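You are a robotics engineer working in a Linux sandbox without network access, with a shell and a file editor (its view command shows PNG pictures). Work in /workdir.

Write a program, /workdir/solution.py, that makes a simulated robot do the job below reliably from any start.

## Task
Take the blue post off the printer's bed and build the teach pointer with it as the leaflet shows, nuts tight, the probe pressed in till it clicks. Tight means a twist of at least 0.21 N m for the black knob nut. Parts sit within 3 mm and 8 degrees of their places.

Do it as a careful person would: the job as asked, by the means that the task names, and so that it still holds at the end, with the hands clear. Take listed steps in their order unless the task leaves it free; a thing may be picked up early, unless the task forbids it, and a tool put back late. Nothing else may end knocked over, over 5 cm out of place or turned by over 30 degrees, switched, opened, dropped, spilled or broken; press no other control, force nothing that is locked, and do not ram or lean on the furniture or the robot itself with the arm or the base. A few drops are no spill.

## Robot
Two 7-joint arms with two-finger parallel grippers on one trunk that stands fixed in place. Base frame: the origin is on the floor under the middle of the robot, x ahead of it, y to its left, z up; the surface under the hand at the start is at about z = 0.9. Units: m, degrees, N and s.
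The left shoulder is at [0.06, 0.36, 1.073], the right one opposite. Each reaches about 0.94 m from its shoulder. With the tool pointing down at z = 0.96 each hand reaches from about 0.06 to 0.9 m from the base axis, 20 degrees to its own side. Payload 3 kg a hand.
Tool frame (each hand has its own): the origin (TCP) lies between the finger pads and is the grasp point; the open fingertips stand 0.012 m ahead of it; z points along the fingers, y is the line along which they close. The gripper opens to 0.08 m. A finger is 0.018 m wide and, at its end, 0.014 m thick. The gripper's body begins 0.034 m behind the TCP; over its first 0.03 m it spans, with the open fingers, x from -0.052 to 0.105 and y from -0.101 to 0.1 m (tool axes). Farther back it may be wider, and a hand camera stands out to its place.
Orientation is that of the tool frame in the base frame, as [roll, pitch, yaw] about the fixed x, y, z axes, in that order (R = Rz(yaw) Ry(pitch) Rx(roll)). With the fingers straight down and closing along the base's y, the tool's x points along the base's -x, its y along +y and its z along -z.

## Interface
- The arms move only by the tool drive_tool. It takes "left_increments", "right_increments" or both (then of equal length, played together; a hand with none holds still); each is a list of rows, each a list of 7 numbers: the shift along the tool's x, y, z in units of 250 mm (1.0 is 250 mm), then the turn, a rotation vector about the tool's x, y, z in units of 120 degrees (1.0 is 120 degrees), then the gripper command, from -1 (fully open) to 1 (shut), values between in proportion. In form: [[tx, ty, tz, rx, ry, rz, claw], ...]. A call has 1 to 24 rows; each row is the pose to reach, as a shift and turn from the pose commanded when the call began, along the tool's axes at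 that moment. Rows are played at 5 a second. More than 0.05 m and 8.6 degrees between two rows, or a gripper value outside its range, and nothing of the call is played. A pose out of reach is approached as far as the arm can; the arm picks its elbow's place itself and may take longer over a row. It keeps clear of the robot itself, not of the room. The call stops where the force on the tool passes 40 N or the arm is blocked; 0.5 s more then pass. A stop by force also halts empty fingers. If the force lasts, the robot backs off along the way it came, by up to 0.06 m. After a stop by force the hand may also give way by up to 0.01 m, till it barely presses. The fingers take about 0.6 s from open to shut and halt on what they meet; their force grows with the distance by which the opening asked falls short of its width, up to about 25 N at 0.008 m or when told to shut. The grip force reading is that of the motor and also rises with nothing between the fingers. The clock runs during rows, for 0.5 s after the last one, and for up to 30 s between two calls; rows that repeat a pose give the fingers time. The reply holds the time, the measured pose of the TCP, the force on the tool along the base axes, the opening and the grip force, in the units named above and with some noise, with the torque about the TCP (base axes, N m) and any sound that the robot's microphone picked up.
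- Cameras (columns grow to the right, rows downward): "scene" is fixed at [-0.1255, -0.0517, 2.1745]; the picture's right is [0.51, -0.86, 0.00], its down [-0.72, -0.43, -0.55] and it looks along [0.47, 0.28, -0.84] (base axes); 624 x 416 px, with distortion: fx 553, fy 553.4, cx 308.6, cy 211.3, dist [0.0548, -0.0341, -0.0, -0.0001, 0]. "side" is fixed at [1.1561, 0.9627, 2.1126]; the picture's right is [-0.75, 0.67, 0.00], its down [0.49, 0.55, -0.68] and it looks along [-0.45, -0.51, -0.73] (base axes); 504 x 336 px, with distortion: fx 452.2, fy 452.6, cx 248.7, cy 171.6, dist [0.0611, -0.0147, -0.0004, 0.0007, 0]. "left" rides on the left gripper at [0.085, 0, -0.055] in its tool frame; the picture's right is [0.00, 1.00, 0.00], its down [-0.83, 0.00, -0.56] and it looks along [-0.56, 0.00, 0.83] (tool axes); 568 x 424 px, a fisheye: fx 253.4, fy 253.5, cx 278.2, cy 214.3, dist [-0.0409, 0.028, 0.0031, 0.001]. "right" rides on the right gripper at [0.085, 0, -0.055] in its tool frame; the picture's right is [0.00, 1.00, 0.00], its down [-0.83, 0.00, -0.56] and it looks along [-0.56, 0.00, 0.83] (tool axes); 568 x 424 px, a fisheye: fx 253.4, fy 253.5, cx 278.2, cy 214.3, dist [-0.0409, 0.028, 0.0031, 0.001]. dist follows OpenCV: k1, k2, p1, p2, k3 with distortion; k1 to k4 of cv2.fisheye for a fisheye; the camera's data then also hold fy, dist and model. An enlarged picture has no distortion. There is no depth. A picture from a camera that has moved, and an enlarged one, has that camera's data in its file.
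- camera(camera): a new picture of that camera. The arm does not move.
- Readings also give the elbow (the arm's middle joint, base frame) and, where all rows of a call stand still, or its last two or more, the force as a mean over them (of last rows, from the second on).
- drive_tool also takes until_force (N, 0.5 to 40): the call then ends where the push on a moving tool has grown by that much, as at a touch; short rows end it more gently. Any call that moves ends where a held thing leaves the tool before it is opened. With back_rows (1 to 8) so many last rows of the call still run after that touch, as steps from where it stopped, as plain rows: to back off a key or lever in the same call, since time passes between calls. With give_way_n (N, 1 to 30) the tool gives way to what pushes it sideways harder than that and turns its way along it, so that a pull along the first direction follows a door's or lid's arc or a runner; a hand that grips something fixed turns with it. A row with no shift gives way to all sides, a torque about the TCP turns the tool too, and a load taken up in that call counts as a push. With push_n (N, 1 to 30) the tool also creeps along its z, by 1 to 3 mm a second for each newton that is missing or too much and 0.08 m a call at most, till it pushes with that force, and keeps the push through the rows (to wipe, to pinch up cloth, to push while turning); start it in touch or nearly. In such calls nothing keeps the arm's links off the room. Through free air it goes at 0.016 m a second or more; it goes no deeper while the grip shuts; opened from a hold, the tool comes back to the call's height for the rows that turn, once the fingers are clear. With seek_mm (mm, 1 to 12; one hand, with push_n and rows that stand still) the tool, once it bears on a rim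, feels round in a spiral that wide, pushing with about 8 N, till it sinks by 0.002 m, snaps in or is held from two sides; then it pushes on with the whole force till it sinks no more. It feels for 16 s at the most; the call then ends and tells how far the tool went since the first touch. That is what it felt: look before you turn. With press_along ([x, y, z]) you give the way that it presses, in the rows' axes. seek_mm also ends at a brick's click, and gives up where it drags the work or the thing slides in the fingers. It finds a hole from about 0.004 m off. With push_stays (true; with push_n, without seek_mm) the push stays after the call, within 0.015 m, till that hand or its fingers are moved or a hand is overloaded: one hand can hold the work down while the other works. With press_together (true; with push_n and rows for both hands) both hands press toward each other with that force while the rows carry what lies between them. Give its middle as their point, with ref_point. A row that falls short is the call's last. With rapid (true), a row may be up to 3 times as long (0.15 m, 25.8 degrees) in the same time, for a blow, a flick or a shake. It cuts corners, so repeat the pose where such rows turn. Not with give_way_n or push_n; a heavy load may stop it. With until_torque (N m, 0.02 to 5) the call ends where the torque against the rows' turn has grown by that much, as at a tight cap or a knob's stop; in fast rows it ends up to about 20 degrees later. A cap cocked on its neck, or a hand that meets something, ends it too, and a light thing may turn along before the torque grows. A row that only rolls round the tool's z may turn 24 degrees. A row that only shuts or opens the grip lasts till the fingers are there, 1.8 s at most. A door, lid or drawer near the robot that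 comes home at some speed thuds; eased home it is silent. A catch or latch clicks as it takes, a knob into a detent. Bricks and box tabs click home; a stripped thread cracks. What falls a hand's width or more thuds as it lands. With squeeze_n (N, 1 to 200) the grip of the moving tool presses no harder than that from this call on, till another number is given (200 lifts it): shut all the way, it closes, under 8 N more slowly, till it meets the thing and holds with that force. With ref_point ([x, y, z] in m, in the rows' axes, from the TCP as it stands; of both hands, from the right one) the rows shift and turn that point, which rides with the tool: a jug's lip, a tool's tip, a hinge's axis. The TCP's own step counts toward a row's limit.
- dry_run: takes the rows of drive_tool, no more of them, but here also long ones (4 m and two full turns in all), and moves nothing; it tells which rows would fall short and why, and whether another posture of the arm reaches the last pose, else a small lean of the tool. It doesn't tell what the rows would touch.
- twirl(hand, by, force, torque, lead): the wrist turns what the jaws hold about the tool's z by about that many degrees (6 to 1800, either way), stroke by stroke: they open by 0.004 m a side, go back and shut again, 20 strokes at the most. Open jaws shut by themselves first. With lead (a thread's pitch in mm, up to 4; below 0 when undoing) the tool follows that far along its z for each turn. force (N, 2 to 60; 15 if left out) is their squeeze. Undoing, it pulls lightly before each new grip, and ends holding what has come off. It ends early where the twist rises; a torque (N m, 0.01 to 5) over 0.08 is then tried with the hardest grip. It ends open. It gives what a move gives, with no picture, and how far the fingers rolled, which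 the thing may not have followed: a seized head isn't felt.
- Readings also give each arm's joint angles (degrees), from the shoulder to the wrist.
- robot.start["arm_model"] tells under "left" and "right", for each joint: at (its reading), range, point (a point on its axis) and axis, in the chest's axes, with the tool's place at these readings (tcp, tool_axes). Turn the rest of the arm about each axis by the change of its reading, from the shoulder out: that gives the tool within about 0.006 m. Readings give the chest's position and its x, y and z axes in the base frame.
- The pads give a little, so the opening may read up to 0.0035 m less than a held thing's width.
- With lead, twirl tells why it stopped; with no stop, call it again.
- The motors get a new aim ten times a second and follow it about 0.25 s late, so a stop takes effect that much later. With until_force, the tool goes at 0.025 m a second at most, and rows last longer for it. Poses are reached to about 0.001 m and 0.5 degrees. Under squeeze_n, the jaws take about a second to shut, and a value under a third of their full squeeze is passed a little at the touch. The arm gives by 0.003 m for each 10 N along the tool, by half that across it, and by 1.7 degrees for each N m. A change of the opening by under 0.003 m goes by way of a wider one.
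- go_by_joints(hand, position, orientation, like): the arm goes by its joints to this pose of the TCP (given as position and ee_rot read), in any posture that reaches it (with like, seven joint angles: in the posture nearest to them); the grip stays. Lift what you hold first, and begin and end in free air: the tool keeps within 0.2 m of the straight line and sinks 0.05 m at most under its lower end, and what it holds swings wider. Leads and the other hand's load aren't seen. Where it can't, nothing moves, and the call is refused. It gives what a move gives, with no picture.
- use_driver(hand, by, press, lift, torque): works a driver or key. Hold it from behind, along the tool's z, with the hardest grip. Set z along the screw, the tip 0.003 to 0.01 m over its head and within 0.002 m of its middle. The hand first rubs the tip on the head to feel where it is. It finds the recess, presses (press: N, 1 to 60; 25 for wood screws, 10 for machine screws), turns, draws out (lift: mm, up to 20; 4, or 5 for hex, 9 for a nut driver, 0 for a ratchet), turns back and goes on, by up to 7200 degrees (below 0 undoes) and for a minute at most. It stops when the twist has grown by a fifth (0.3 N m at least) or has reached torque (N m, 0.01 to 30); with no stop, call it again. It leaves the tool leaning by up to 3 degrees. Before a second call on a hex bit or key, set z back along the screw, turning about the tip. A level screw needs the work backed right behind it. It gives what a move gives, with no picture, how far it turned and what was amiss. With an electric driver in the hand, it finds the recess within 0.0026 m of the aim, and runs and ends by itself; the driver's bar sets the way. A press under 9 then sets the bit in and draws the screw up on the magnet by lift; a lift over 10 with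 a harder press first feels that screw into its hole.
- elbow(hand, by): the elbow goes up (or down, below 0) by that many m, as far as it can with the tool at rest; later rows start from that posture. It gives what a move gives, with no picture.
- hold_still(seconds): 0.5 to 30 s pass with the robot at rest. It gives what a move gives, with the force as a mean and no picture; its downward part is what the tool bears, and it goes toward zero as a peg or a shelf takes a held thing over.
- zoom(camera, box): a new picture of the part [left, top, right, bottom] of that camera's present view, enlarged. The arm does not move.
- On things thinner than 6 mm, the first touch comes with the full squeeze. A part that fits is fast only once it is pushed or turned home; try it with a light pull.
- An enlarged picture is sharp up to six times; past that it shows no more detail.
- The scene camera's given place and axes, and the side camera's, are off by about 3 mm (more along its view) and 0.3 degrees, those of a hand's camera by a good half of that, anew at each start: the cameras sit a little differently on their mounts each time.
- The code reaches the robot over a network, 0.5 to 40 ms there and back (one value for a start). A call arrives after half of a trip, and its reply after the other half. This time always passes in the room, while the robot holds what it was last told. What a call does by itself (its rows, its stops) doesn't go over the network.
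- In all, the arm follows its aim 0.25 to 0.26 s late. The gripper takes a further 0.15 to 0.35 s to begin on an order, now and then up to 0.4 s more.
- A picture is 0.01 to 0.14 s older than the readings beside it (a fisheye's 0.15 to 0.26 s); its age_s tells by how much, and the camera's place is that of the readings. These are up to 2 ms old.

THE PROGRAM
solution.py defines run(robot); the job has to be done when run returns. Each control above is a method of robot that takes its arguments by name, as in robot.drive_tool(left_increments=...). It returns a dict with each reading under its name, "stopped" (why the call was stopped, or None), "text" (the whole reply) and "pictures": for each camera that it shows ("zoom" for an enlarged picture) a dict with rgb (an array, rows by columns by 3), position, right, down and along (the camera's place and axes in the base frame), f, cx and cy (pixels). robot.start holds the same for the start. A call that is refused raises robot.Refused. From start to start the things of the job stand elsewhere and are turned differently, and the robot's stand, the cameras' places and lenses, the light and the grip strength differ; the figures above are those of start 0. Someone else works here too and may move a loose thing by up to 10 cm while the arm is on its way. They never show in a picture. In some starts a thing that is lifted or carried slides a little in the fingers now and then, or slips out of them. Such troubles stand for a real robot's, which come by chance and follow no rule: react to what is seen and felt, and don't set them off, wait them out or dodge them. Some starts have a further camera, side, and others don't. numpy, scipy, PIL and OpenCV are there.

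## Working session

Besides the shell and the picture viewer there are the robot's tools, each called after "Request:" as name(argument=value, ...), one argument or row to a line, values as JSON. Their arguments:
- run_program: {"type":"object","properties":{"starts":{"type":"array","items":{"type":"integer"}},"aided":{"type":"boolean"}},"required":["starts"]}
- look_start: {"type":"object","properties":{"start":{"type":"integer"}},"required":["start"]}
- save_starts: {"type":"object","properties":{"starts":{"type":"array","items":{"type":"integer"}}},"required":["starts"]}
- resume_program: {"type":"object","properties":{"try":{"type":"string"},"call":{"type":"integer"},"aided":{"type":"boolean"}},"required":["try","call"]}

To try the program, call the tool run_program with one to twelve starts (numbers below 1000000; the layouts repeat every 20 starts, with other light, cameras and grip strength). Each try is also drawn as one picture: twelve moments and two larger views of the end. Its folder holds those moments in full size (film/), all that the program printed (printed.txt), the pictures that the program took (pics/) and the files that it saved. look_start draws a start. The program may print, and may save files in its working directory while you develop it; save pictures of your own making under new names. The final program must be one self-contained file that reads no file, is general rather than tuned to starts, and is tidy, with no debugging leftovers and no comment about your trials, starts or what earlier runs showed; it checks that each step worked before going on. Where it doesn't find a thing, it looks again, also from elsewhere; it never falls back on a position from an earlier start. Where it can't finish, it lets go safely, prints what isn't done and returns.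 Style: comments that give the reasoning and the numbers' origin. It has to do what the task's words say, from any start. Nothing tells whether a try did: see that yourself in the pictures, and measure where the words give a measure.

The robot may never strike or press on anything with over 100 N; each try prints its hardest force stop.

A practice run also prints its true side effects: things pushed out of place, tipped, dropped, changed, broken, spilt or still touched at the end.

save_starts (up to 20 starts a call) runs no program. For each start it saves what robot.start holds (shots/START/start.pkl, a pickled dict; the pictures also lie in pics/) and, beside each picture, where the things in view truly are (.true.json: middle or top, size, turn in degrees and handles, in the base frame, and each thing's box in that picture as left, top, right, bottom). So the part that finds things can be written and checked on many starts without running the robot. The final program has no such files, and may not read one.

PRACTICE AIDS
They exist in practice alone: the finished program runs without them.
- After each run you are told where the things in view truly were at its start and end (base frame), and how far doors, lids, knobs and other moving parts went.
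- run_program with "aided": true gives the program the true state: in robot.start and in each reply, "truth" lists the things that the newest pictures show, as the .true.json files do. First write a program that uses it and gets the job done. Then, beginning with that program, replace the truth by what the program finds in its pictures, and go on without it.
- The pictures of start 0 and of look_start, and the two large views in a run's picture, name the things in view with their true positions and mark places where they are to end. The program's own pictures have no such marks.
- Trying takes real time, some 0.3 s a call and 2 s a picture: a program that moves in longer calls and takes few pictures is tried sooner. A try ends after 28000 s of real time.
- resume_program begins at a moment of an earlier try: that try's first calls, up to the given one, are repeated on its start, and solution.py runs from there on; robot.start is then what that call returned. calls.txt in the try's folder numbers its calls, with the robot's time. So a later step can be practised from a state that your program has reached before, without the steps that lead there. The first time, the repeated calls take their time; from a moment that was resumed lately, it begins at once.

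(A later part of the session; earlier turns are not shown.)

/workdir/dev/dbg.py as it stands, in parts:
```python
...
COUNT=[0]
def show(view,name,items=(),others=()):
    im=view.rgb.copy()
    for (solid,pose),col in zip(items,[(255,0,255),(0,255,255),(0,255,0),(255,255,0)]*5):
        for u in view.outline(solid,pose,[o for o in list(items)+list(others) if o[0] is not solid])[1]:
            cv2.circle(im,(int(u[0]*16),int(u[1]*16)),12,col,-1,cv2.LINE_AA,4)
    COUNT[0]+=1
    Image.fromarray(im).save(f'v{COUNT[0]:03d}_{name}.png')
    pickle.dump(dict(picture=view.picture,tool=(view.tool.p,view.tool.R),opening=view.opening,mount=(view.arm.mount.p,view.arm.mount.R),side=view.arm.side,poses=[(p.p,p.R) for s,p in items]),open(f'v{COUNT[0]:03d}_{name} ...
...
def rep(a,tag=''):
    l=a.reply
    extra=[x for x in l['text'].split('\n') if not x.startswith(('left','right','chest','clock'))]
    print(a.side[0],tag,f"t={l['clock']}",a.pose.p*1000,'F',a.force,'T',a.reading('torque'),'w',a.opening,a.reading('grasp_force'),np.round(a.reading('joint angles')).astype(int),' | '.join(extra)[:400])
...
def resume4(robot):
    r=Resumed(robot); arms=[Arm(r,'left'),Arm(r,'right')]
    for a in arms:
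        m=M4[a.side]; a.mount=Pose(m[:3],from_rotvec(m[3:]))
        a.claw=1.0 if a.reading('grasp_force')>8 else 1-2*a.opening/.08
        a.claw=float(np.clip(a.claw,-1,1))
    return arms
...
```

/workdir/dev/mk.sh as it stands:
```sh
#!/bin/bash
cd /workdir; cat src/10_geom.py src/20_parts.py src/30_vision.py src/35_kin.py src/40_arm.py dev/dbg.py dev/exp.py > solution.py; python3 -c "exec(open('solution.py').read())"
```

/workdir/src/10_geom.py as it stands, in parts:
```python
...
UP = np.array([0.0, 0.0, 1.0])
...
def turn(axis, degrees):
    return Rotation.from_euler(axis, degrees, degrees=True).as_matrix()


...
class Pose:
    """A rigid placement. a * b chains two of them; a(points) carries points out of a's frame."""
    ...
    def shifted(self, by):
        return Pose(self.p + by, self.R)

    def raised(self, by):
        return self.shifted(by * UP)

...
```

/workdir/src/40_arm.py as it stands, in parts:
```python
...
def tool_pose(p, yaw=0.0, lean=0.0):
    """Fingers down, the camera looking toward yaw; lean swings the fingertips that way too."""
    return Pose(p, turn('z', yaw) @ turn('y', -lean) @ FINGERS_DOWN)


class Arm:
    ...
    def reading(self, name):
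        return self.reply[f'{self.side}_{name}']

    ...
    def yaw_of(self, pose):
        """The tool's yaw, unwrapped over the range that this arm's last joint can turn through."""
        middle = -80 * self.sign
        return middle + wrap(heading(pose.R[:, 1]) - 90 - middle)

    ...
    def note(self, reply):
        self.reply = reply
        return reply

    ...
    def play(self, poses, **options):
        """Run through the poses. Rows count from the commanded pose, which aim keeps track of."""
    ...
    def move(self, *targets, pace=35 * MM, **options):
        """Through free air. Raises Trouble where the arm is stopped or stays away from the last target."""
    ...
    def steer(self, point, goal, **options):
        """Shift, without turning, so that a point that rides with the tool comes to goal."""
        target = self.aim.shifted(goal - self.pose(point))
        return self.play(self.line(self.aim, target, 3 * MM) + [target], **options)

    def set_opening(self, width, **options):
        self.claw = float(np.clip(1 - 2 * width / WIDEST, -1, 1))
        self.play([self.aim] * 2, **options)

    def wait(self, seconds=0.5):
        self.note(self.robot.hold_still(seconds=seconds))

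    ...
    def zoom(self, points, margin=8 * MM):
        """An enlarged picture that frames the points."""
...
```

```bash
cd /workdir; cat src/30_vision.py src/35_kin.py src/40_arm.py dev/dbg.py
```

```text
# ---------------------------------------------------------------- the hand, as boxes in the tool frame

def hand_boxes(opening):
    """[low corner, high corner] of fingers, body, cable box, camera, its stalk and the wrist."""
    w = opening / 2 / MM
    finger = [[(-9.5, w, -9), (9.5, w + 14.5, 12)], [(-10.5, w + 3, -22), (10.5, w + 22, -9)],
              [(-12, w + 3, -34), (12, w + 28, -22)]]
    mirrored = [[(low[0], -high[1], low[2]), (high[0], -low[1], high[2])] for low, high in finger]
    rest = [[(-21, -102, -100), (21, 102, -34)], [(-53, -32, -92), (-21, 32, -50)],
            [(70, -20, -88), (106, 20, -48)], [(21, -8, -104), (75, 8, -68)], [(-48, -48, -260), (48, 48, -96)]]
    return np.array(finger + mirrored + rest, float) * MM


def hand_hides(points, eye, opening):
    """Which points the fingers or the gripper's body hide from the eye (all in the tool frame)."""
    boxes = hand_boxes(opening)[:7]
    rays = eye - points
    rays[np.abs(rays) < 1e-9] = 1e-9
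    crossings = (boxes[:, :, None] - points) / rays
    enter, leave = crossings.min(1).max(2), crossings.max(1).min(2)
    return ((leave > np.maximum(enter, 0)) & (enter < 1)).any(0)


# ---------------------------------------------------------------- pictures

class View:
    """A hand camera's picture. Its place is the tool's reading times the arm's (calibrated) mount."""

    def __init__(self, picture, arm):
        self.picture, self.arm = picture, arm
        self.tool, self.opening = arm.pose, arm.opening
        self.rgb = np.asarray(picture['rgb'])
        self.size = np.array(self.rgb.shape[1::-1])
        # The square root evens out the contrast of dark and bright things.
        self.image = cv2.GaussianBlur(16 * np.sqrt(self.rgb.astype(np.float32)), (0, 0), 1.0)
        self.responses = {}

    @property
    def eye(self):
        return self.tool(self.arm.mount.p)

    def project(self, points, mount=None):
        return to_pixels(self.picture, (self.tool * (mount or self.arm.mount)).inv()(points))

    def pixels_per_metre(self, point):
        return self.picture['f'] / np.linalg.norm(point - self.eye)

    def shows(self, points):
        """Which points are in the picture and not behind the hand."""
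        in_tool = self.tool.inv()(points)
        ahead = unit(self.arm.mount.inv()(in_tool))[:, 2] > 0.45
        uv = self.project(points)
        framed = ((uv > 4) & (uv < self.size - 5)).all(1)
        return ahead & framed & ~hand_hides(in_tool, self.arm.mount.p, self.opening)

    def sample(self, image, uv):
        flat = np.asarray(uv, np.float32).reshape(-1, 2)
        padded = np.zeros((-(-len(flat) // 1024) * 1024 or 1024, 2), np.float32)
        padded[:len(flat)] = flat
        values = cv2.remap(image, padded.reshape(-1, 1024, 2), None, cv2.INTER_LINEAR, borderMode=cv2.BORDER_REPLICATE)
        return values.reshape(len(padded), -1)[:len(flat)].reshape(*uv.shape[:-1], -1)

    def outline(self, solid, pose, others=()):
        """The solid's visible edge points (own frame), their pixels and their normals in the picture."""
        eye = pose.inv()(self.eye)
        points, directions = solid.edges(eye)
        keep = self.shows(pose(points))
        points, directions = points[keep], directions[keep]
        keep = ~solid.hides(points, eye)
        for other, place in others:
            keep &= ~other.hides(place.inv()(pose(points)), place.inv()(self.eye))
        points, directions = points[keep], directions[keep]
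        uv = self.project(pose(points))
        along = unit(self.project(pose(points + 0.1 * MM * directions)) - uv)
        return points, uv, np.c_[-along[:, 1], along[:, 0]]

    def nearest_edges(self, uv, normals, reach):
        """How far along each normal (pixels, within reach) the likeliest edge lies, and its strength."""
        steps = np.arange(-reach - 1, reach + 1.01, 0.5)
        along = np.c_[-normals[:, 1], normals[:, 0]]
        lines = uv[:, None] + steps[:, None] * normals[:, None]
        profile = sum(self.sample(self.image, lines + k * along[:, None]) for k in (-2, 0, 2)) / 3
        slope = np.linalg.norm(profile[:, 2:] - profile[:, :-2], axis=2)
        before, here, after, steps = slope[:, :-2], slope[:, 1:-1], slope[:, 2:], steps[2:-2]
        merit = np.where((here > before) & (here >= after), np.sqrt(here) * np.exp(-0.5 * (steps / (0.6 * reach)) ** 2), 0)
        best = np.arange(len(uv)), merit.argmax(1)
        bend = np.minimum(before[best] - 2 * here[best] + after[best], -1e-6)
        offsets = steps[best[1]] + np.clip(0.25 * (before[best] - after[best]) / bend, -0.25, 0.25)
        return offsets, np.where(merit[best] > 0, here[best], 0)

    def response(self, blur):
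        """For 12 edge directions: how clearly such an edge passes each pixel (0 to 1), blurred by that much."""
        blur = max(1, int(round(blur)))
        if blur not in self.responses:
            gx, gy = (cv2.Sobel(self.image, cv2.CV_32F, dx, 1 - dx, scale=0.125) for dx in (1, 0))
            xx, yy, xy = (gx * gx).sum(2), (gy * gy).sum(2), (gx * gy).sum(2)
            strength = np.hypot(xx - yy, 2 * xy)
            strength /= strength + WEAK_EDGE ** 2
            direction = 0.5 * np.arctan2(2 * xy, xx - yy)
            spread = cv2.getStructuringElement(cv2.MORPH_ELLIPSE, (blur | 1, blur | 1))
            self.responses[blur] = np.array([
                cv2.GaussianBlur(cv2.dilate(strength * np.cos(direction - k * np.pi / 12) ** 16, spread), (0, 0), blur / 2)
                for k in range(12)], np.float32)
        return self.responses[blur]


WEAK_EDGE = 2.0                     # grey levels a pixel; the grain of a smoothed picture stays below it


def to_pixels(picture, points):
    """Pixels of points given along the camera's right, down and viewing axes."""
    flat = points[..., :2]
    if picture.get('model') == 'fisheye':
        theta = np.arctan2(np.linalg.norm(flat, axis=-1), points[..., 2])
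        bent = theta * np.polyval([*picture['dist'][3::-1], 1], theta ** 2)
        flat = unit(flat) * bent[..., None]
    else:
        flat = flat / np.maximum(points[..., 2:], 1e-4)
    return flat * [picture['f'], picture.get('fy', picture['f'])] + [picture['cx'], picture['cy']]


# ---------------------------------------------------------------- fitting a solid to pictures

def spread(x=0.0, y=0.0, z=0.0, tip=0.0, yaw=0.0):
    """How unsure a pose is along its own axes (mm) and about them (degrees)."""
    return np.r_[np.array([x, y, z]) * MM, np.radians([tip, tip, yaw])]


def sweep(views, solid, pose, reach, step, yaws=(0,), others=()):
    """Try the solid at every level shift within reach, and at each yaw. Gives (score, pose), best first."""
    line = np.arange(-round(reach / step), round(reach / step) + 1) * step
    shifts = np.array([(x, y) for x in line for y in line])
    results = []
    for yaw in yaws:
        start = Pose(pose.p, turn('z', yaw) @ pose.R)
        total, count = np.zeros(len(shifts)), 0
        for view in views:
            points, uv, normals = view.outline(solid, start, others)
            thin = slice(None, None, len(points) // 250 + 1)
            points, uv, normals = start(points[thin]), uv[thin], normals[thin]
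            slopes = np.array([(view.project(points + d * MM) - uv) / MM for d in np.eye(3)[:2]])
            moved = np.round(uv + np.einsum('sd,dnc->snc', shifts, slopes)).astype(int)
            moved = np.clip(moved, 0, view.size - 1)
            bins = np.round(np.arctan2(normals[:, 1], normals[:, 0]) * 12 / np.pi).astype(int) % 12
            response = view.response(step * view.pixels_per_metre(pose.p))
            total += response[bins, moved[..., 1], moved[..., 0]].sum(1)
            count += len(points)
        best = total.argmax()
        results.append((total[best] / max(count, 40), start.shifted(np.r_[shifts[best], 0])))
    return sorted(results, key=lambda result: -result[0])


def fit(views, solid, pose, unsure, reach=2 * MM, others=(), mount_unsure=None):
    """Pull the solid's edges onto those in the pictures. Gives the pose and the share of edges that match.

    With mount_unsure, the mount of the camera that took the pictures is corrected along with the pose.
    """
    arm, first, first_mount = views[0].arm, pose, views[0].arm.mount
    unsure = np.r_[unsure, np.zeros(6) if mount_unsure is None else mount_unsure]
    free = np.flatnonzero(unsure)
    nudges = np.eye(12)[free] * 1e-6
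    share = 0.0
    for reach in np.r_[np.geomspace(reach, 0.5 * MM, 6), 0.4 * MM, 0.4 * MM]:
        slopes, gaps, trust, matched = [], [], [], []
        for view in views:
            points, uv, normals = view.outline(solid, pose, others)
            if len(points) < 8:
                continue
            scale = view.pixels_per_metre(pose(solid.middle))
            offsets, strength = view.nearest_edges(uv, normals, max(2.0, reach * scale))
            moved = np.array([view.project(pose.nudged(n[:6])(points), arm.mount.nudged(n[6:])) for n in nudges])
            slopes.append(((moved - uv) * normals).sum(2).T / 1e-6 / scale)
            gaps.append(offsets / scale)
            trust.append(np.where(strength > WEAK_EDGE / 2, strength / (strength + WEAK_EDGE), 0))
            matched.append((strength > WEAK_EDGE / 2) & (np.abs(offsets) < max(1.0, 0.3 * MM * scale)))
        if not gaps:
            return pose, 0.0
        slopes, gaps, trust = np.vstack(slopes), np.concatenate(gaps), np.concatenate(trust)
        share = float(np.concatenate(matched).mean())
        gone = np.r_[first.step_to(pose), first_mount.step_to(arm.mount)][free]
        step = np.zeros(len(free))
        for _ in range(8):
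            # Neighbouring edge points err together, so each counts as no better than 1 mm.
            weighted = slopes.T * trust / (1 + ((gaps - slopes @ step) / (reach / 3)) ** 2) / MM ** 2
            step = np.linalg.solve(weighted @ slopes + np.diag(unsure[free] ** -2.0),
                                   weighted @ gaps - gone / unsure[free] ** 2)
        full = np.zeros(12)
        full[free] = step
        pose, arm.mount = pose.nudged(full[:6]), arm.mount.nudged(full[6:])
    return pose, share


# ---------------------------------------------------------------- an arm's joints

class Chain:
    """The seven joints as robot.start describes them. Works on many postures at once (radians)."""

    def __init__(self, start, side):
        model = start['arm_model'][side]
        chest = Pose(start['chest position'], np.array(start['chest axes']).T)
        self.zero = np.radians(model['at'])
        self.low, self.high = np.radians(model['range']).T
        self.points, self.axes = chest(model['point']), unit(np.array(model['axis']) @ chest.R.T)
        self.tool = chest * Pose(model['tcp'], Rotation.from_matrix(np.array(model['tool_axes']).T).as_matrix())

    def forward(self, q):
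        """For postures q (n x 7): each joint's point and axis, and the tool's place and axes."""
        R, shift = np.tile(np.eye(3), (len(q), 1, 1)), np.zeros((len(q), 3))
        points, axes = [], []
        for point, axis, angle in zip(self.points, self.axes, (q - self.zero).T):
            points.append(R @ point + shift)
            axes.append(R @ axis)
            R = R @ from_rotvec(np.outer(angle, axis))
            shift = points[-1] - R @ point
        return np.stack(points, 1), np.stack(axes, 1), R @ self.tool.p + shift, R @ self.tool.R

    def solve(self, q, p, R, rounds=25, rest=None):
        """Postures near q that put the tool at p, R; with rest, the spare freedom leans toward that posture."""
        for i in range(rounds):
            points, axes, tcp, frame = self.forward(q)
            error = np.c_[p - tcp, 0.3 * Rotation.from_matrix(R @ frame.transpose(0, 2, 1)).as_rotvec()]
            J = np.concatenate([np.cross(axes, tcp[:, None] - points), 0.3 * axes], 2).transpose(0, 2, 1)
            pull = np.zeros_like(q) if rest is None or i >= rounds - 4 else 0.3 * (rest - q)
            damped = J @ J.transpose(0, 2, 1) + 1e-4 * np.eye(6)
            step = pull + (J.transpose(0, 2, 1) @ np.linalg.solve(damped, error[..., None] - J @ pull[..., None]))[..., 0]
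            q = np.clip(q + step / np.maximum(1, np.abs(step).max(1, keepdims=True) / 0.4), self.low, self.high)
        return q, np.linalg.norm(error, axis=1) < 1.5 * MM


# ---------------------------------------------------------------- an arm

FINGERS_DOWN = np.array([[-1.0, 0, 0], [0, 1, 0], [0, 0, -1]])
WIDEST = 80 * MM


class Trouble(Exception):
    """A step did not work out."""


def tool_pose(p, yaw=0.0, lean=0.0):
    """Fingers down, the camera looking toward yaw; lean swings the fingertips that way too."""
    return Pose(p, turn('z', yaw) @ turn('y', -lean) @ FINGERS_DOWN)


class Arm:
    def __init__(self, robot, side):
        self.robot, self.side = robot, side
        self.sign = 1 if side == 'left' else -1
        self.reply = robot.start
        self.claw = -1.0
        self.lens = robot.start['pictures'][side]
        axes = np.c_[self.lens['right'], self.lens['down'], self.lens['along']]
        self.mount = self.pose.inv() * Pose(self.lens['position'], Rotation.from_matrix(axes).as_matrix())
        self.aim = self.pose

    def reading(self, name):
        return self.reply[f'{self.side}_{name}']

    @property
    def pose(self):
        return Pose(self.reading('position'), Rotation.from_euler('xyz', self.reading('ee_rot'), degrees=True).as_matrix())

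    @property
    def opening(self):
        return self.reading('gripper_width')

    @property
    def force(self):
        return np.array(self.reading('wrist_force'))

    def yaw_of(self, pose):
        """The tool's yaw, unwrapped over the range that this arm's last joint can turn through."""
        middle = -80 * self.sign
        return middle + wrap(heading(pose.R[:, 1]) - 90 - middle)

    @property
    def joints(self):
        return np.radians(self.reading('joint angles'))

    def note(self, reply):
        self.reply = reply
        return reply

    def rows(self, start, poses):
        steps = [start.step_to(pose) for pose in poses]
        return [[*map(float, step[:3] / 0.25), *map(float, np.degrees(step[3:]) / 120), float(self.claw)] for step in steps]

    def play(self, poses, **options):
        """Run through the poses. Rows count from the commanded pose, which aim keeps track of."""
        for i in range(0, len(poses), 24):
            self.note(self.robot.drive_tool(**{f'{self.side}_increments': self.rows(self.aim, poses[i:i + 24])}, **options))
            first, self.aim = self.aim, poses[i:i + 24][-1]
            if self.reply['stopped']:
                # After a stop the command lies on the way, as far along as the tool got.
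                way = [p for a, b in zip([first, *poses[i:]], poses[i:i + 24]) for p in self.line(a, b, 0.2 * MM, 0.2)]
                self.aim = min(way, key=lambda p: np.linalg.norm(p.step_to(self.pose) * [1, 1, 1, 0.1, 0.1, 0.1]))
                break
        return self.reply['stopped']

    def line(self, start, end, pace=35 * MM, spin=7.5):
        """Poses from start to end, at most pace and spin apart. The yaw never winds the wrong way round."""
        yaw0, yaw1 = self.yaw_of(start), self.yaw_of(end)
        rest = turn('z', -yaw0) @ start.R
        change = Rotation.from_matrix(rest.T @ turn('z', -yaw1) @ end.R).as_rotvec()
        count = int(np.ceil(max(np.linalg.norm(end.p - start.p) / pace,
                                (np.degrees(np.linalg.norm(change)) + abs(yaw1 - yaw0)) / spin, 1)))
        return [Pose(start.p + f * (end.p - start.p), turn('z', yaw0 + f * (yaw1 - yaw0)) @ rest @ from_rotvec(f * change))
                for f in np.arange(1, count + 1) / count]

    def miss(self, target):
        step = self.pose.step_to(target)
        return np.linalg.norm(step[:3]), np.degrees(np.linalg.norm(step[3:]))

    def move(self, *targets, pace=35 * MM, **options):
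        """Through free air. Raises Trouble where the arm is stopped or stays away from the last target."""
        poses = [pose for a, b in zip([self.aim, *targets], targets) for pose in self.line(a, b, pace)]
        for _ in range(3):
            if self.play(poses + poses[-1:], **options):
                raise Trouble(f'the {self.side} arm was stopped: {self.reply["stopped"]}')
            distance, angle = self.miss(targets[-1])
            if distance < 4 * MM and angle < 1.2:
                return
            self.aim = self.pose
            poses = self.line(self.aim, targets[-1], pace)
        raise Trouble(f'the {self.side} arm does not reach {np.round(targets[-1].p, 3)}')

    def swing_to(self, target, like):
        """By the joints, into the posture nearest to like."""
        self.note(self.robot.go_by_joints(hand=self.side, position=target.p.tolist(), like=np.degrees(like).tolist(),
                                          orientation=Rotation.from_matrix(target.R).as_euler('xyz', degrees=True).tolist()))
        self.aim = target

    def steer(self, point, goal, **options):
        """Shift, without turning, so that a point that rides with the tool comes to goal."""
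        target = self.aim.shifted(goal - self.pose(point))
        return self.play(self.line(self.aim, target, 3 * MM) + [target], **options)

    def set_opening(self, width, **options):
        self.claw = float(np.clip(1 - 2 * width / WIDEST, -1, 1))
        self.play([self.aim] * 2, **options)

    def wait(self, seconds=0.5):
        self.note(self.robot.hold_still(seconds=seconds))

    def look(self):
        return View(self.robot.camera(camera=self.side)['pictures'][self.side], self)

    def zoom(self, points, margin=8 * MM):
        """An enlarged picture that frames the points."""
        seen = (self.pose * self.mount).inv()(np.atleast_2d(points))
        uv = to_pixels(self.lens, seen)
        size = np.array(self.lens['rgb'].shape[1::-1])
        half = np.ptp(uv, axis=0).max() / 2 + margin * self.lens['f'] / np.linalg.norm(seen, axis=1).min()
        half = np.clip(half, size[0] / 12, 0.45 * size[1])     # sharp up to six times
        middle = np.clip((uv.min(0) + uv.max(0)) / 2, half, size - 1 - half)
        box = [int(v) for v in np.r_[middle - half, middle + half]]
        return View(self.robot.zoom(camera=self.side, box=box)['pictures']['zoom'], self)

    def viewpoint(self, target, distance, yaw, elevation, lean=None):
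        """The tool pose from which the camera sees target at that distance, heading and angle below level."""
        if lean is None:
            lean = 68 - elevation       # target 12 degrees off the picture's middle, away from the fingers
        R = tool_pose((0, 0, 0), yaw, lean).R
        sight = turn('z', yaw) @ turn('y', elevation) @ [1, 0, 0]
        return Pose(target - distance * sight - R @ self.mount.p, R)


# ---- development aids
import pickle
from PIL import Image
np.set_printoptions(precision=2,suppress=True,linewidth=220)
COUNT=[0]
def show(view,name,items=(),others=()):
    im=view.rgb.copy()
    for (solid,pose),col in zip(items,[(255,0,255),(0,255,255),(0,255,0),(255,255,0)]*5):
        for u in view.outline(solid,pose,[o for o in list(items)+list(others) if o[0] is not solid])[1]:
            cv2.circle(im,(int(u[0]*16),int(u[1]*16)),12,col,-1,cv2.LINE_AA,4)
    COUNT[0]+=1
    Image.fromarray(im).save(f'v{COUNT[0]:03d}_{name}.png')
    pickle.dump(dict(picture=view.picture,tool=(view.tool.p,view.tool.R),opening=view.opening,mount=(view.arm.mount.p,view.arm.mount.R),side=view.arm.side,poses=[(p.p,p.R) for s,p in items]),open(f'v{COUNT[0]:03d}_{name}.pkl','wb'))
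def ps(P): return f'{P.p*1000} yaw {P.yaw:.2f} tilt {P.tilt:.2f}'
def rep(a,tag=''):
    l=a.reply
    extra=[x for x in l['text'].split('\n') if not x.startswith(('left','right','chest','clock'))]
    print(a.side[0],tag,f"t={l['clock']}",a.pose.p*1000,'F',a.force,'T',a.reading('torque'),'w',a.opening,a.reading('grasp_force'),np.round(a.reading('joint angles')).astype(int),' | '.join(extra)[:400])
def truth(r,name): return [t for t in r['truth'] if t['name']==name]
def tpose(t,solid):
    return upright([*t['centre'][:2],t['foot_top_z'][0]],t['yaw']+90)
def tprint(r,*names):
    for n in names:
        for t in truth(r,n): print('   TRUE',n,t['centre'],t['yaw'],t['tilt'],t['foot_top_z'])
def calibrate0(arm,guess):
    views=[]
    T=guess([0,0,.04])
    for yaw,el in [(0,50),(-50,85),(-120,60)]:
        arm.move(arm.viewpoint(T,.24,yaw*arm.sign,el)); arm.wait()
        views.append(arm.zoom(guess(STAND.corners)))
    m0=arm.mount
    p=guess
    for i in range(2):
        p,q=fit(views,STAND,p,spread(5,5,.05,0,2),reach=5*MM,mount_unsure=spread(3,3,3,.3,.3))
    print('stand',ps(p),q,'mount',arm.mount.p*1000,np.degrees(m0.step_to(arm.mount)[3:]))
    print('MOUNT',arm.side,repr(list(map(float,np.r_[arm.mount.p,Rotation.from_matrix(arm.mount.R).as_rotvec()].round(6)))))
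    for v in views: show(v,'stand',[(STAND,p)])
    return p
M4={'left':[0.08678,0.001941,-0.055983,-0.470884,-0.46938,1.513751],'right':[0.085397,0.002247,-0.05809,-0.465723,-0.472214,1.523895]}
class Resumed:
    def __init__(s,robot):
        s.robot=robot; s.Refused=robot.Refused
        st=dict(robot.hold_still(seconds=.5)); pics={}
        for k in ('left','right'): pics.update(robot.camera(camera=k)['pictures'])
        st['pictures']=pics; st['arm_model']=robot.start['arm_model']; s.start=st
    def __getattr__(s,n): return getattr(s.robot,n)
def resume4(robot):
    r=Resumed(robot); arms=[Arm(r,'left'),Arm(r,'right')]
    for a in arms:
        m=M4[a.side]; a.mount=Pose(m[:3],from_rotvec(m[3:]))
        a.claw=1.0 if a.reading('grasp_force')>8 else 1-2*a.opening/.08
        a.claw=float(np.clip(a.claw,-1,1))
    return arms
def tall(robot,cam,*names):
    r=robot.camera(camera=cam); tprint(r,*names); return r

def ik(arm,T):
    C=Chain(arm.robot.start,arm.side); rest=np.radians([[0,0,0,110,0,70,0.]])
    q=rest.copy(); P=Pose(*[x[0] for x in C.forward(q)[2:]])
    for x in arm.line(P,T,.1,25): q,ok=C.solve(q,x.p,x.R,4,rest)
    q,ok=C.solve(q,T.p,T.R,25,rest); print(' ik',np.degrees(q[0]).round(),ok); return q[0]
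def lower(arm,held,seat,depth,force=5,tag=''):
    tip=held.p
    for h in [depth+.008,depth+.005,depth+.003]:
        arm.steer(tip,seat.p+h*UP,until_force=8); print('  e',(arm.pose(tip)-seat.p)*1000,end='')
    for i in range(4):
        if np.hypot(*(arm.pose(tip)-seat.p)[:2])<.00025: break
        arm.steer(tip,seat.p+h*UP,until_force=8); print('  f',(arm.pose(tip)-seat.p)*1000,end='')
    print()
    while h>-.004:
        h-=.004
        st=arm.steer(tip,seat.p+h*UP,until_force=force); print('  d',(arm.pose(tip)-seat.p)*1000,arm.force,end='')
        if st: break
    print(); rep(arm,tag)
def to(arm,G,up=.05):
    arm.move(G.raised(up)); arm.move(G.raised(.01),pace=.012); arm.steer(np.zeros(3),G.p+.004*UP); arm.steer(np.zeros(3),G.p,until_force=6)
def inhand(arm,solid,held,unsure):
    arm.wait(); P=arm.pose*held
    v=arm.zoom(P(solid.corners)); p,q=fit([v],solid,P,unsure); show(v,'held',[(solid,p)])
    h2=arm.pose.inv()*p; print('held change',held.step_to(h2)*[1e3,1e3,1e3,57,57,57],round(q,2),ps(p)); return h2
```

Request:
resume_program(
  try="016_start4",
  call=269,
  aided=true,
)

```text
start 4: the program ran to its end; ended at 531 s after 106 calls; force stops 0; side effects: tp nut0 is still touched; picture: runs/017_start4/film.png
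truly, at the start (base frame, m): blue printed part middle [0.848, 0.067, 1.058], turned 113.0 degrees; pin adapter middle [0.5, 0.22, 0.915], turned -70.0 degrees; clamp yoke middle [0.585, 0.19, 0.919], turned -90.0 degrees; grip collar middle [0.614, -0.286, 0.926], turned 23.0 degrees; nose cap middle [0.665, 0.231, 0.919], turned -56.0 degrees; tip guard middle [0.661, -0.086, 0.923], turned -178.0 degrees; black knob nut middle [0.535, -0.142, 0.913], turned 68.0 degrees; black knob nut middle [0.649, 0.03, 0.911], turned 139.0 degrees; steel probe middle [0.58, -0.175, 0.93], turned -90.0 degrees; print key middle [0.795, -0.212, 1.061], slid to -0.0 (shut 0.0, open 0.003); stop key middle [0.796, -0.249, 1.061], slid to -0.0 (shut 0.0, open 0.003); pointer leaflet middle [0.539, 0.561, 1.033], turned -93.0 degrees; heat key middle [0.795, -0.212, 1.03], slid to -0.0 (shut 0.0, open 0.003); printed gear middle [0.7, 0.4, 0.908], turned -90.0 degrees; feed key middle [0.796, -0.249, 1.03], slid to -0.0 (shut 0.0, open 0.003); printed test cube middle [0.735, 0.31, 0.91], turned 21.0 degrees
truly, at the end (base frame, m): blue printed part middle [0.551, 0.027, 1.011], turned 149.0 degrees; pin adapter middle [0.551, 0.027, 0.941], turned -90.0 degrees; clamp yoke middle [0.551, 0.027, 0.977], turned -90.0 degrees; grip collar middle [0.614, -0.286, 0.926], turned 23.0 degrees; nose cap middle [0.665, 0.231, 0.919], turned -56.0 degrees; tip guard middle [0.661, -0.086, 0.923], turned -178.0 degrees; black knob nut middle [0.55, -0.032, 0.992], turned 18.0 degrees; black knob nut middle [0.649, 0.03, 0.911], turned 137.0 degrees; steel probe middle [0.58, -0.175, 0.93], turned -90.0 degrees; flange stand middle [0.55, 0.026, 0.946], turned -90.0 degrees; pointer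 kit tray middle [0.54, 0.031, 0.907], turned -90.0 degrees; pliers middle [0.723, -0.09, 0.908], turned 82.0 degrees; hex key middle [0.7, 0.14, 0.902], turned -78.0 degrees; print key middle [0.795, -0.212, 1.061], slid to -0.0 (shut 0.0, open 0.003); print bed middle [0.885, 0.03, 0.98], slid to 0.17 (shut 0.0, open 0.17); pointer leaflet middle [0.539, 0.561, 1.033], turned -93.0 degrees
truly, parts that move: print key slides from 0 (shut) to 3 (open) mm: -0 at the start, -0 to -0 on the way, -0 at the end; stop key slides from 0 (shut) to 3 (open) mm: -0 at the start, -0 to -0 on the way, -0 at the end; heat key slides from 0 (shut) to 3 (open) mm: -0 at the start, -0 to -0 on the way, -0 at the end; feed key slides from 0 (shut) to 3 (open) mm: -0 at the start, -0 to -0 on the way, -0 at the end; print bed slides from 0 (shut) to 170 (open) mm: 170 at the start, 170 to 170 on the way, 170 at the end; bed cable chain slides from 0 (shut) to 85 (open) mm: 85 at the start, 85 to 85 on the way, 85 at the end; bed key slides from 0 (shut) to 3 (open) mm: -0 at the start, -0 to -0 on the way, -0 at the end; printer power switch turns from -14 (shut) to 14 (open) degrees: 14 at the start, 14 to 14 on the way, 14 at the end

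r turned 12 39.9 t=452.3 [ 551.3  -29.  1002.1] F [ 1.8 -0.9  1.4] T [0.18, 0.02, -0.06] w 0.0269 21.8 [  1   6  32 130  -2  25  -5] 
    [([0.55, -0.03, 0.993], -164.0, 0.984), ([0.55, 0.028, 0.946], -90.0, 0.904)]
r turned 18 129.7 t=498.7 [ 550.   -29.8 1000.6] F [-1.3 -1.4  0.2] T [0.04, -0.07, 0.0] w 0.0271 22.0 [ -20   21   53  112    3   58 -100] stopped in row 2 (right hand): the torque grew by the amount asked; the commanded pose is now the measured one
    [([0.551, -0.031, 0.992], 30.0, 0.982), ([0.551, 0.027, 0.946], -90.0, 0.904)]
0 120.1 [ 0.03 -0.05 -0.04] [ 1.4  0.9 -0.6] None []
3 117.4 [ 0.   -0.03  0.14] [2.9 3.2 0. ] None []
6 114.1 [0.03 0.04 0.06] [2.8 3.7 1.4] None []
9 111.1 [0.06 0.03 0.  ] [2. 1. 0.] None []
12 108.1 [ 0.06 -0.12  0.07] [2.8 2.9 1. ] None []
15 105.2 [ 0.11 -0.04  0.07] [1.3 0.5 2.5] None []
18 102.4 [0.07 0.01 0.15] [ 0.4  1.  -0.1] None []
21 99.3 [-0.1  -0.11  0.22] [ 0.8 -1.   0.9] None []
24 96.2 [0.01 0.16 0.17] [2.5 0.6 0.5] None []
27 93.4 [-0.01  0.03  0.25] [4.7 2.3 0.5] None []
30 90.4 [-0.01  0.02  0.2 ] [-0.3 -1.3  0.8] None []
33 87.1 [-0.01 -0.06  0.1 ] [ 1.5 -0.6  0.5] None []
36 84.3 [0.01 0.06 0.09] [2.4 1.3 0.2] None []
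39 81.1 [0.   0.09 0.16] [ 2.5 -0.7  2.5] None []
42 77.8 [-0.07 -0.01  0.01] [ 1.6 -2.7  0.8] None []
45 74.8 [-0.02 -0.02  0.04] [ 1.6 -2.4  4.2] None []
48 72.0 [0.   0.08 0.16] [5.  0.4 0.3] None []
51 69.1 [-0.07 -0.09  0.11] [ 2.5 -1.5  0.6] None []
54 66.3 [0.   0.02 0.18] [ 3.1  0.7 -0.5] None []
57 63.2 [-0.03  0.03  0.21] [ 3.7 -0.9  0.2] None []
    [([0.55, -0.032, 0.992], 18.0, 0.982), ([0.55, 0.026, 0.946], -90.0, 0.904)]
clock: 530.8
left_position: [0.3492, 0.4488, 1.3008]
left_ee_rot: [179.8, -0.2, 150.2]
left_wrist_force: [-0.3, 0.1, 0.2]
left_mean force: [0.0, 0.11, -0.19]
left_torque: [-0.02, 0.01, -0.01]
left_gripper_width: 0.0452
left_grasp_force: 0.0
left_joint angles: [-10.0, -42.2, -3.9, 122.5, -3.0, 99.7, -43.2]
left_elbow: [-0.089, 0.3383, 1.3619]
right_position: [0.551, -0.029, 1.0006]
right_ee_rot: [-180.0, 20.0, -116.8]
right_wrist_force: [3.7, -0.9, 0.2]
right_mean force: [4.08, -0.5, 0.13]
right_torque: [-0.03, 0.03, 0.21]
right_gripper_width: 0.027
right_grasp_force: 22.0
right_joint angles: [-11.4, 8.0, 44.6, 128.2, 9.4, 29.2, -38.7]
right_elbow: [0.1707, -0.3242, 1.3797]
right joints allow a turn about the tool's z of: [160.0, -220.0]
chest position: [0.0002, 0.0002, 1.0728]
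chest axes: [[1.0, 0.0, -0.0001], [0.0, 1.0, 0.0], [0.0001, 0.0, 1.0]]
```

```bash
cd /workdir; tail -45 runs/017_start4/calls.txt | cut -c1-170; ls runs/017_start4 runs/017_start4/pics | head -60
```

```text
331 461.6 s drive_tool
332 463.6 s drive_tool
333 465.1 s drive_tool
334 468.3 s drive_tool
335 469.8 s drive_tool
336 471.8 s drive_tool
337 473.1 s drive_tool
338 476.2 s drive_tool
339 477.6 s drive_tool
340 479.5 s drive_tool
341 480.9 s drive_tool
342 484.0 s drive_tool
343 485.8 s drive_tool
344 487.7 s drive_tool
345 489.0 s drive_tool
346 492.4 s drive_tool
347 494.1 s drive_tool
348 496.1 s drive_tool
349 497.4 s drive_tool
350 498.7 s drive_tool
351 498.7 s camera
352 500.1 s drive_tool
353 502.8 s drive_tool
354 504.1 s drive_tool
355 505.5 s drive_tool
356 506.8 s drive_tool
357 508.1 s drive_tool
358 509.5 s drive_tool
359 510.8 s drive_tool
360 512.1 s drive_tool
361 513.5 s drive_tool
362 514.8 s drive_tool
363 516.1 s drive_tool
364 517.5 s drive_tool
365 518.8 s drive_tool
366 520.1 s drive_tool
367 521.5 s drive_tool
368 522.8 s drive_tool
369 524.1 s drive_tool
370 525.5 s drive_tool
371 526.8 s drive_tool
372 528.1 s drive_tool
373 529.5 s drive_tool
374 530.8 s drive_tool
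375 530.8 s camera
runs/017_start4:
calls.txt
film
film.png
pics
printed.txt
solution.py

runs/017_start4/pics:
318_left.json
318_left.png
319_right.json
319_right.png
323_right.json
323_right.png
351_right.json
351_right.png
378_right.json
378_right.png
404_right.json
404_right.png
430_right.json
430_right.png
```

View /workdir/runs/017_start4/film.png

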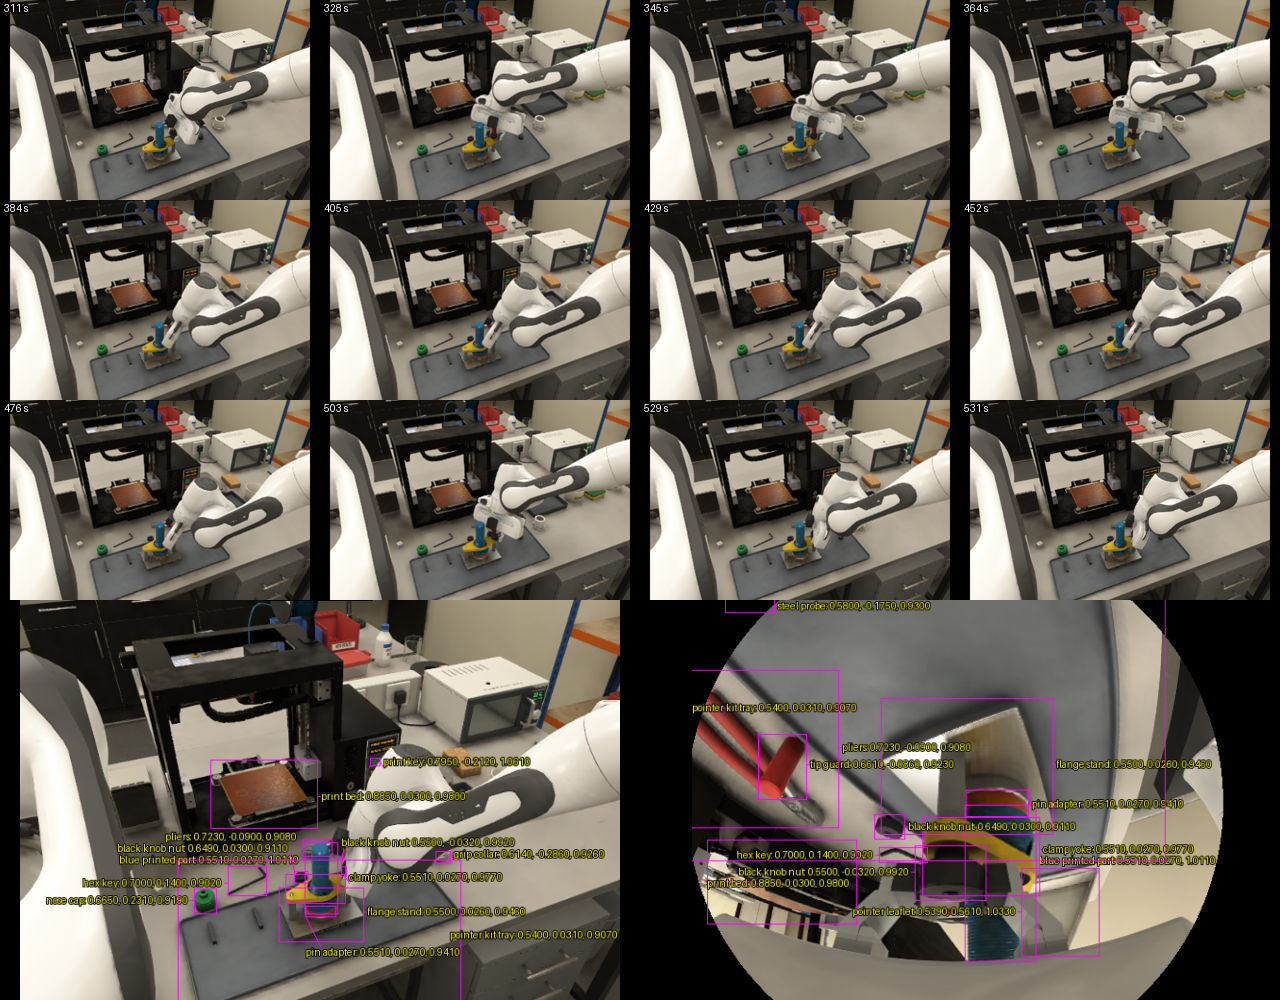

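```bash
cd /workdir; python - <<'E'
import re
s=open('src/40_arm.py').read()
s=s.replace("""            if self.reply['stopped']:
                # After a stop""","""            if self.reply['stopped'] and 'is now the measured one' in self.reply['text']:
                self.aim = self.pose
                break
            if self.reply['stopped']:
                # After a stop""")
open('src/40_arm.py','w').write(s)
E
cat > dev/exp.py <<'E'
def nutt(robot):
    t=[t for t in robot.camera(camera='right')['truth'] if ('nut' in t['name'] and t['centre'][2]>.95) or t['name']=='flange stand']
    print('   ',[(x['centre'],x['yaw'],x['foot_top_z'][0]) for x in t])
def about(P,c,deg,dz=0): 
    R=turn('z',deg); return Pose(c+R@(P.p-c)+dz*UP,R@P.R)
def tq(robot,n=6):
    out=[]
    for i in range(n):
        r=robot.dry_run(right_increments=[[0,0,0,0,0,0,1]])
        if 'right_torque' not in r: print(r['text'],list(r)); return
        out.append(r['right_torque'][2])
    return np.array(out)
def run(robot):
    L,R=resume4(robot)
    c=np.array([.5507,-.0308,0])
    G=tool_pose([c[0],c[1],1.0],90,20)
    nutt(robot)
    try: print(tq(robot))
    except Exception as e: print(e)
    for lim in [.15,.2,.25,.3,.35,.4]:
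        R.claw=1-2*.036/.08
        R.play([about(G,c,a) for a in np.linspace(R.yaw_of(R.aim)-90,40,12)[1:]]); R.set_opening(0); S=R.aim
        t0=R.reading('torque')[2]
        st=R.play([about(S,c,-a) for a in np.linspace(0,72,25)[1:]],until_torque=lim)
        print(lim,t0,round(R.yaw_of(R.pose),1),R.reading('torque'),R.force,R.reading('grasp_force'),st)
        ts=[]
        for i in range(5): R.wait(.5); ts.append(R.reading('torque')[2])
        print('  ',ts); nutt(robot)
        R.set_opening(.036)
    v=R.zoom(np.array([[c[0],c[1],.99]]),.03); show(v,'nut')
E
sh dev/mk.sh
```

```text
(no output)
```

Request:
resume_program(
  try="017_start4",
  call=352,
  aided=true,
)

```text
start 4: the program ran to its end; ended at 590 s after 66 calls; force stops 0; side effects: none; picture: runs/018_start4/film.png
truly, at the start (base frame, m): blue printed part middle [0.848, 0.067, 1.058], turned 113.0 degrees; pin adapter middle [0.5, 0.22, 0.915], turned -70.0 degrees; clamp yoke middle [0.585, 0.19, 0.919], turned -90.0 degrees; grip collar middle [0.614, -0.286, 0.926], turned 23.0 degrees; nose cap middle [0.665, 0.231, 0.919], turned -56.0 degrees; tip guard middle [0.661, -0.086, 0.923], turned -178.0 degrees; black knob nut middle [0.535, -0.142, 0.913], turned 68.0 degrees; black knob nut middle [0.649, 0.03, 0.911], turned 139.0 degrees; steel probe middle [0.58, -0.175, 0.93], turned -90.0 degrees; print key middle [0.795, -0.212, 1.061], slid to -0.0 (shut 0.0, open 0.003); stop key middle [0.796, -0.249, 1.061], slid to -0.0 (shut 0.0, open 0.003); pointer leaflet middle [0.539, 0.561, 1.033], turned -93.0 degrees; heat key middle [0.795, -0.212, 1.03], slid to -0.0 (shut 0.0, open 0.003); printed gear middle [0.7, 0.4, 0.908], turned -90.0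 degrees; feed key middle [0.796, -0.249, 1.03], slid to -0.0 (shut 0.0, open 0.003); printed test cube middle [0.735, 0.31, 0.91], turned 21.0 degrees
truly, at the end (base frame, m): blue printed part middle [0.552, 0.027, 1.011], turned 149.0 degrees; pin adapter middle [0.552, 0.026, 0.941], turned -91.0 degrees; clamp yoke middle [0.552, 0.027, 0.977], turned -91.0 degrees; grip collar middle [0.614, -0.286, 0.926], turned 23.0 degrees; nose cap middle [0.665, 0.231, 0.919], turned -56.0 degrees; tip guard middle [0.661, -0.086, 0.923], turned -178.0 degrees; black knob nut middle [0.551, -0.032, 0.992], turned 16.0 degrees; black knob nut middle [0.65, 0.031, 0.911], turned 136.0 degrees; steel probe middle [0.581, -0.174, 0.93], turned -90.0 degrees; flange stand middle [0.551, 0.026, 0.946], turned -91.0 degrees; pointer kit tray middle [0.541, 0.031, 0.907], turned -90.0 degrees; pliers middle [0.723, -0.09, 0.908], turned 82.0 degrees; hex key middle [0.7, 0.14, 0.902], turned -78.0 degrees; heat key middle [0.795, -0.212, 1.03], slid to -0.0 (shut 0.0, open 0.003); print key middle [0.795, -0.212, 1.061], slid to -0.0 (shut 0.0, open 0.003); print bed middle [0.885, 0.03, 0.98], slid to 0.17 (shut 0.0, open 0.17)
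truly, parts that move: print key slides from 0 (shut) to 3 (open) mm: -0 at the start, -0 to -0 on the way, -0 at the end; stop key slides from 0 (shut) to 3 (open) mm: -0 at the start, -0 to -0 on the way, -0 at the end; heat key slides from 0 (shut) to 3 (open) mm: -0 at the start, -0 to -0 on the way, -0 at the end; feed key slides from 0 (shut) to 3 (open) mm: -0 at the start, -0 to -0 on the way, -0 at the end; bed key slides from 0 (shut) to 3 (open) mm: -0 at the start, -0 to -0 on the way, -0 at the end; print bed slides from 0 (shut) to 170 (open) mm: 170 at the start, 170 to 170 on the way, 170 at the end
    [([0.551, -0.031, 0.992], 30.0, 0.982), ([0.551, 0.027, 0.946], -90.0, 0.904)]
every row is in reach ['stopped', 'text', 'every row is in reach', 'truth', 'pictures']
None
0.15 0.0 129.5 [-0.03, -0.05, -0.09] [-2.1 -2.3  1.5] 22.1 stopped in row 2 (right hand): the torque grew by the amount asked; the commanded pose is now the measured one
   [-0.1, 0.0, -0.07, -0.01, 0.09]
    [([0.551, -0.031, 0.992], 28.0, 0.982), ([0.551, 0.027, 0.946], -90.0, 0.904)]
0.2 0.02 128.5 [-0.01, -0.13, -0.13] [-1.7 -1.4  1.9] 21.9 stopped in row 3 (right hand): the torque grew by the amount asked; the commanded pose is now the measured one
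   [-0.05, -0.06, -0.02, -0.05, -0.06]
    [([0.551, -0.031, 0.992], 26.0, 0.982), ([0.551, 0.027, 0.946], -90.0, 0.904)]
0.25 0.06 124.7 [0.06, -0.05, -0.03] [-1.2  0.  -0.9] 21.8 stopped in row 3 (right hand): the torque grew by the amount asked; the commanded pose is now the measured one
   [-0.13, -0.05, 0.02, -0.04, 0.1]
    [([0.551, -0.031, 0.992], 24.0, 0.982), ([0.551, 0.027, 0.946], -90.0, 0.904)]
0.3 -0.07 58.2 [0.02, 0.07, 0.12] [ 0.9 -0.9  0.4] 22.2 None
   [0.11, 0.08, 0.05, 0.05, 0.04]
    [([0.551, -0.031, 0.992], 20.0, 0.982), ([0.551, 0.027, 0.946], -90.0, 0.904)]
0.35 -0.07 58.0 [0.06, -0.02, 0.21] [-3.3  2.7  1. ] 21.6 None
   [0.09, 0.09, 0.08, 0.04, 0.04]
    [([0.551, -0.032, 0.992], 18.0, 0.982), ([0.551, 0.026, 0.946], -91.0, 0.904)]
0.4 -0.01 58.2 [-0.04, -0.03, 0.19] [ 2.4 -1.4  0.4] 21.3 None
   [0.16, 0.14, 0.03, 0.04, 0.05]
    [([0.551, -0.032, 0.992], 16.0, 0.982), ([0.551, 0.026, 0.946], -91.0, 0.904)]
```

```bash
cd /workdir; cat > dev/exp.py <<'E'
def nutt(robot):
    t=[t for t in robot.camera(camera='right')['truth'] if ('nut' in t['name'] and t['centre'][2]>.95) or t['name']=='flange stand']
    print('   ',[(x['centre'],x['yaw'],x['foot_top_z'][0]) for x in t], t[0] if not COUNT[0] else ''); COUNT[0]+=1
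def run(robot):
    L,R=resume4(robot)
    c=np.array([.5507,-.0308,0])
    R.move(R.aim.shifted(np.array([0,-.03,.06]))); R.move(R.aim.raised(.07))
    G=tool_pose([c[0],c[1],.998],-45,0)
    R.move(G.raised(.13)); R.move(G.raised(.02),pace=.012,until_force=5); R.steer(np.zeros(3),G.p+.004*UP,until_force=5); R.steer(np.zeros(3),G.p,until_force=5); rep(R,'at')
    nutt(robot)
    for k in range(4):
        r=R.note(robot.twirl(hand='right',by=20,torque=.3,lead=1,force=25)); rep(R,f'tw {R.yaw_of(R.pose):.1f}'); nutt(robot)
        R.aim=R.pose; R.claw=1-2*.036/.08; R.move(G)
E
sh dev/mk.sh
```

```text
(no output)
```

Request:
resume_program(
  try="017_start4",
  call=352,
  aided=true,
)

```text
start 4: the program ran to its end; ended at 576 s after 23 calls; force stops 0; side effects: none; picture: runs/019_start4/film.png
truly, at the start (base frame, m): blue printed part middle [0.848, 0.067, 1.058], turned 113.0 degrees; pin adapter middle [0.5, 0.22, 0.915], turned -70.0 degrees; clamp yoke middle [0.585, 0.19, 0.919], turned -90.0 degrees; grip collar middle [0.614, -0.286, 0.926], turned 23.0 degrees; nose cap middle [0.665, 0.231, 0.919], turned -56.0 degrees; tip guard middle [0.661, -0.086, 0.923], turned -178.0 degrees; black knob nut middle [0.535, -0.142, 0.913], turned 68.0 degrees; black knob nut middle [0.649, 0.03, 0.911], turned 139.0 degrees; steel probe middle [0.58, -0.175, 0.93], turned -90.0 degrees; print key middle [0.795, -0.212, 1.061], slid to -0.0 (shut 0.0, open 0.003); stop key middle [0.796, -0.249, 1.061], slid to -0.0 (shut 0.0, open 0.003); pointer leaflet middle [0.539, 0.561, 1.033], turned -93.0 degrees; heat key middle [0.795, -0.212, 1.03], slid to -0.0 (shut 0.0, open 0.003); printed gear middle [0.7, 0.4, 0.908], turned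 -90.0 degrees; feed key middle [0.796, -0.249, 1.03], slid to -0.0 (shut 0.0, open 0.003); printed test cube middle [0.735, 0.31, 0.91], turned 21.0 degrees
truly, at the end (base frame, m): blue printed part middle [0.552, 0.027, 1.011], turned 150.0 degrees; pin adapter middle [0.552, 0.026, 0.941], turned -90.0 degrees; clamp yoke middle [0.551, 0.027, 0.977], turned -89.0 degrees; grip collar middle [0.614, -0.286, 0.926], turned 23.0 degrees; nose cap middle [0.665, 0.231, 0.919], turned -56.0 degrees; tip guard middle [0.661, -0.086, 0.923], turned -178.0 degrees; black knob nut middle [0.551, -0.031, 0.992], turned 23.0 degrees; black knob nut middle [0.649, 0.031, 0.911], turned 136.0 degrees; steel probe middle [0.58, -0.174, 0.93], turned -90.0 degrees; flange stand middle [0.551, 0.027, 0.946], turned -90.0 degrees; pointer kit tray middle [0.54, 0.031, 0.907], turned -90.0 degrees; pliers middle [0.723, -0.09, 0.908], turned 82.0 degrees; hex key middle [0.7, 0.14, 0.902], turned -78.0 degrees; print bed middle [0.885, 0.03, 0.98], slid to 0.17 (shut 0.0, open 0.17); pointer leaflet middle [0.539, 0.561, 1.033], turned -93.0 degrees; printed test cube middle [0.735, 0.31, 0.91], turned 21.0 degrees
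truly, parts that move: print key slides from 0 (shut) to 3 (open) mm: -0 at the start, -0 to -0 on the way, -0 at the end; stop key slides from 0 (shut) to 3 (open) mm: -0 at the start, -0 to -0 on the way, -0 at the end; heat key slides from 0 (shut) to 3 (open) mm: -0 at the start, -0 to -0 on the way, -0 at the end; feed key slides from 0 (shut) to 3 (open) mm: -0 at the start, -0 to -0 on the way, -0 at the end; print bed slides from 0 (shut) to 170 (open) mm: 170 at the start, 170 to 170 on the way, 170 at the end; head cable chain slides from 0 (shut) to 55 (open) mm: 0 at the start, 0 to 0 on the way, 0 at the end
r at t=518.4 [550.9 -31.1 998.6] F [ 0.4 -0.4 -0.2] T [-0.01, -0.03, -0.01] w 0.036 0.2 [-15  18  52 114 -18  56  91] 
    [([0.551, -0.031, 0.992], 30.0, 0.982), ([0.551, 0.027, 0.946], -90.0, 0.904)] {'name': 'black knob nut', 'centre': [0.551, -0.031, 0.992], 'size': [0.028, 0.027, 0.019], 'yaw': 30.0, 'tilt': 0, 'foot_top_z': [0.982, 1.001]}
r tw -52.2 t=531.6 [ 552.5  -33.  1002.4] F [ 0.   0.3 -0.1] T [0.02, 0.0, -0.03] w 0.0417 0.0 [ -4  14  39 115 -11  54  93] fingers rolled: 20.0 | strokes: 1
    [([0.551, -0.031, 0.992], 27.0, 0.982), ([0.551, 0.027, 0.946], -90.0, 0.904)] 
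r tw -51.6 t=546.2 [ 553.1  -33.4 1001.4] F [-0.4  0.1  0.9] T [-0.04, -0.01, 0.02] w 0.0431 0.0 [  4  13  30 115  -8  54  91] fingers rolled: 20.0 | strokes: 1
    [([0.551, -0.031, 0.992], 27.0, 0.982), ([0.551, 0.027, 0.946], -90.0, 0.904)] 
r tw -52.4 t=560.1 [ 553.6  -33.8 1001.1] F [-0.4 -0.3  0.4] T [-0.01, -0.02, 0.01] w 0.0421 0.0 [ 10  12  25 115  -6  54  90] fingers rolled: 20.0 | strokes: 1
    [([0.552, -0.031, 0.992], 26.0, 0.982), ([0.551, 0.027, 0.946], -90.0, 0.904)] 
r tw -57.6 t=573.9 [550.2 -30.  997.8] F [-0.6  0.5 -0.2] T [-0.01, 0.0, 0.02] w 0.0423 0.1 [ 11  13  24 115  -6  54  96] fingers rolled: 2.0 | strokes: 2 | stopped: the twist at the wrist rose to the torque asked for
    [([0.551, -0.031, 0.992], 23.0, 0.982), ([0.551, 0.027, 0.946], -90.0, 0.904)]
```

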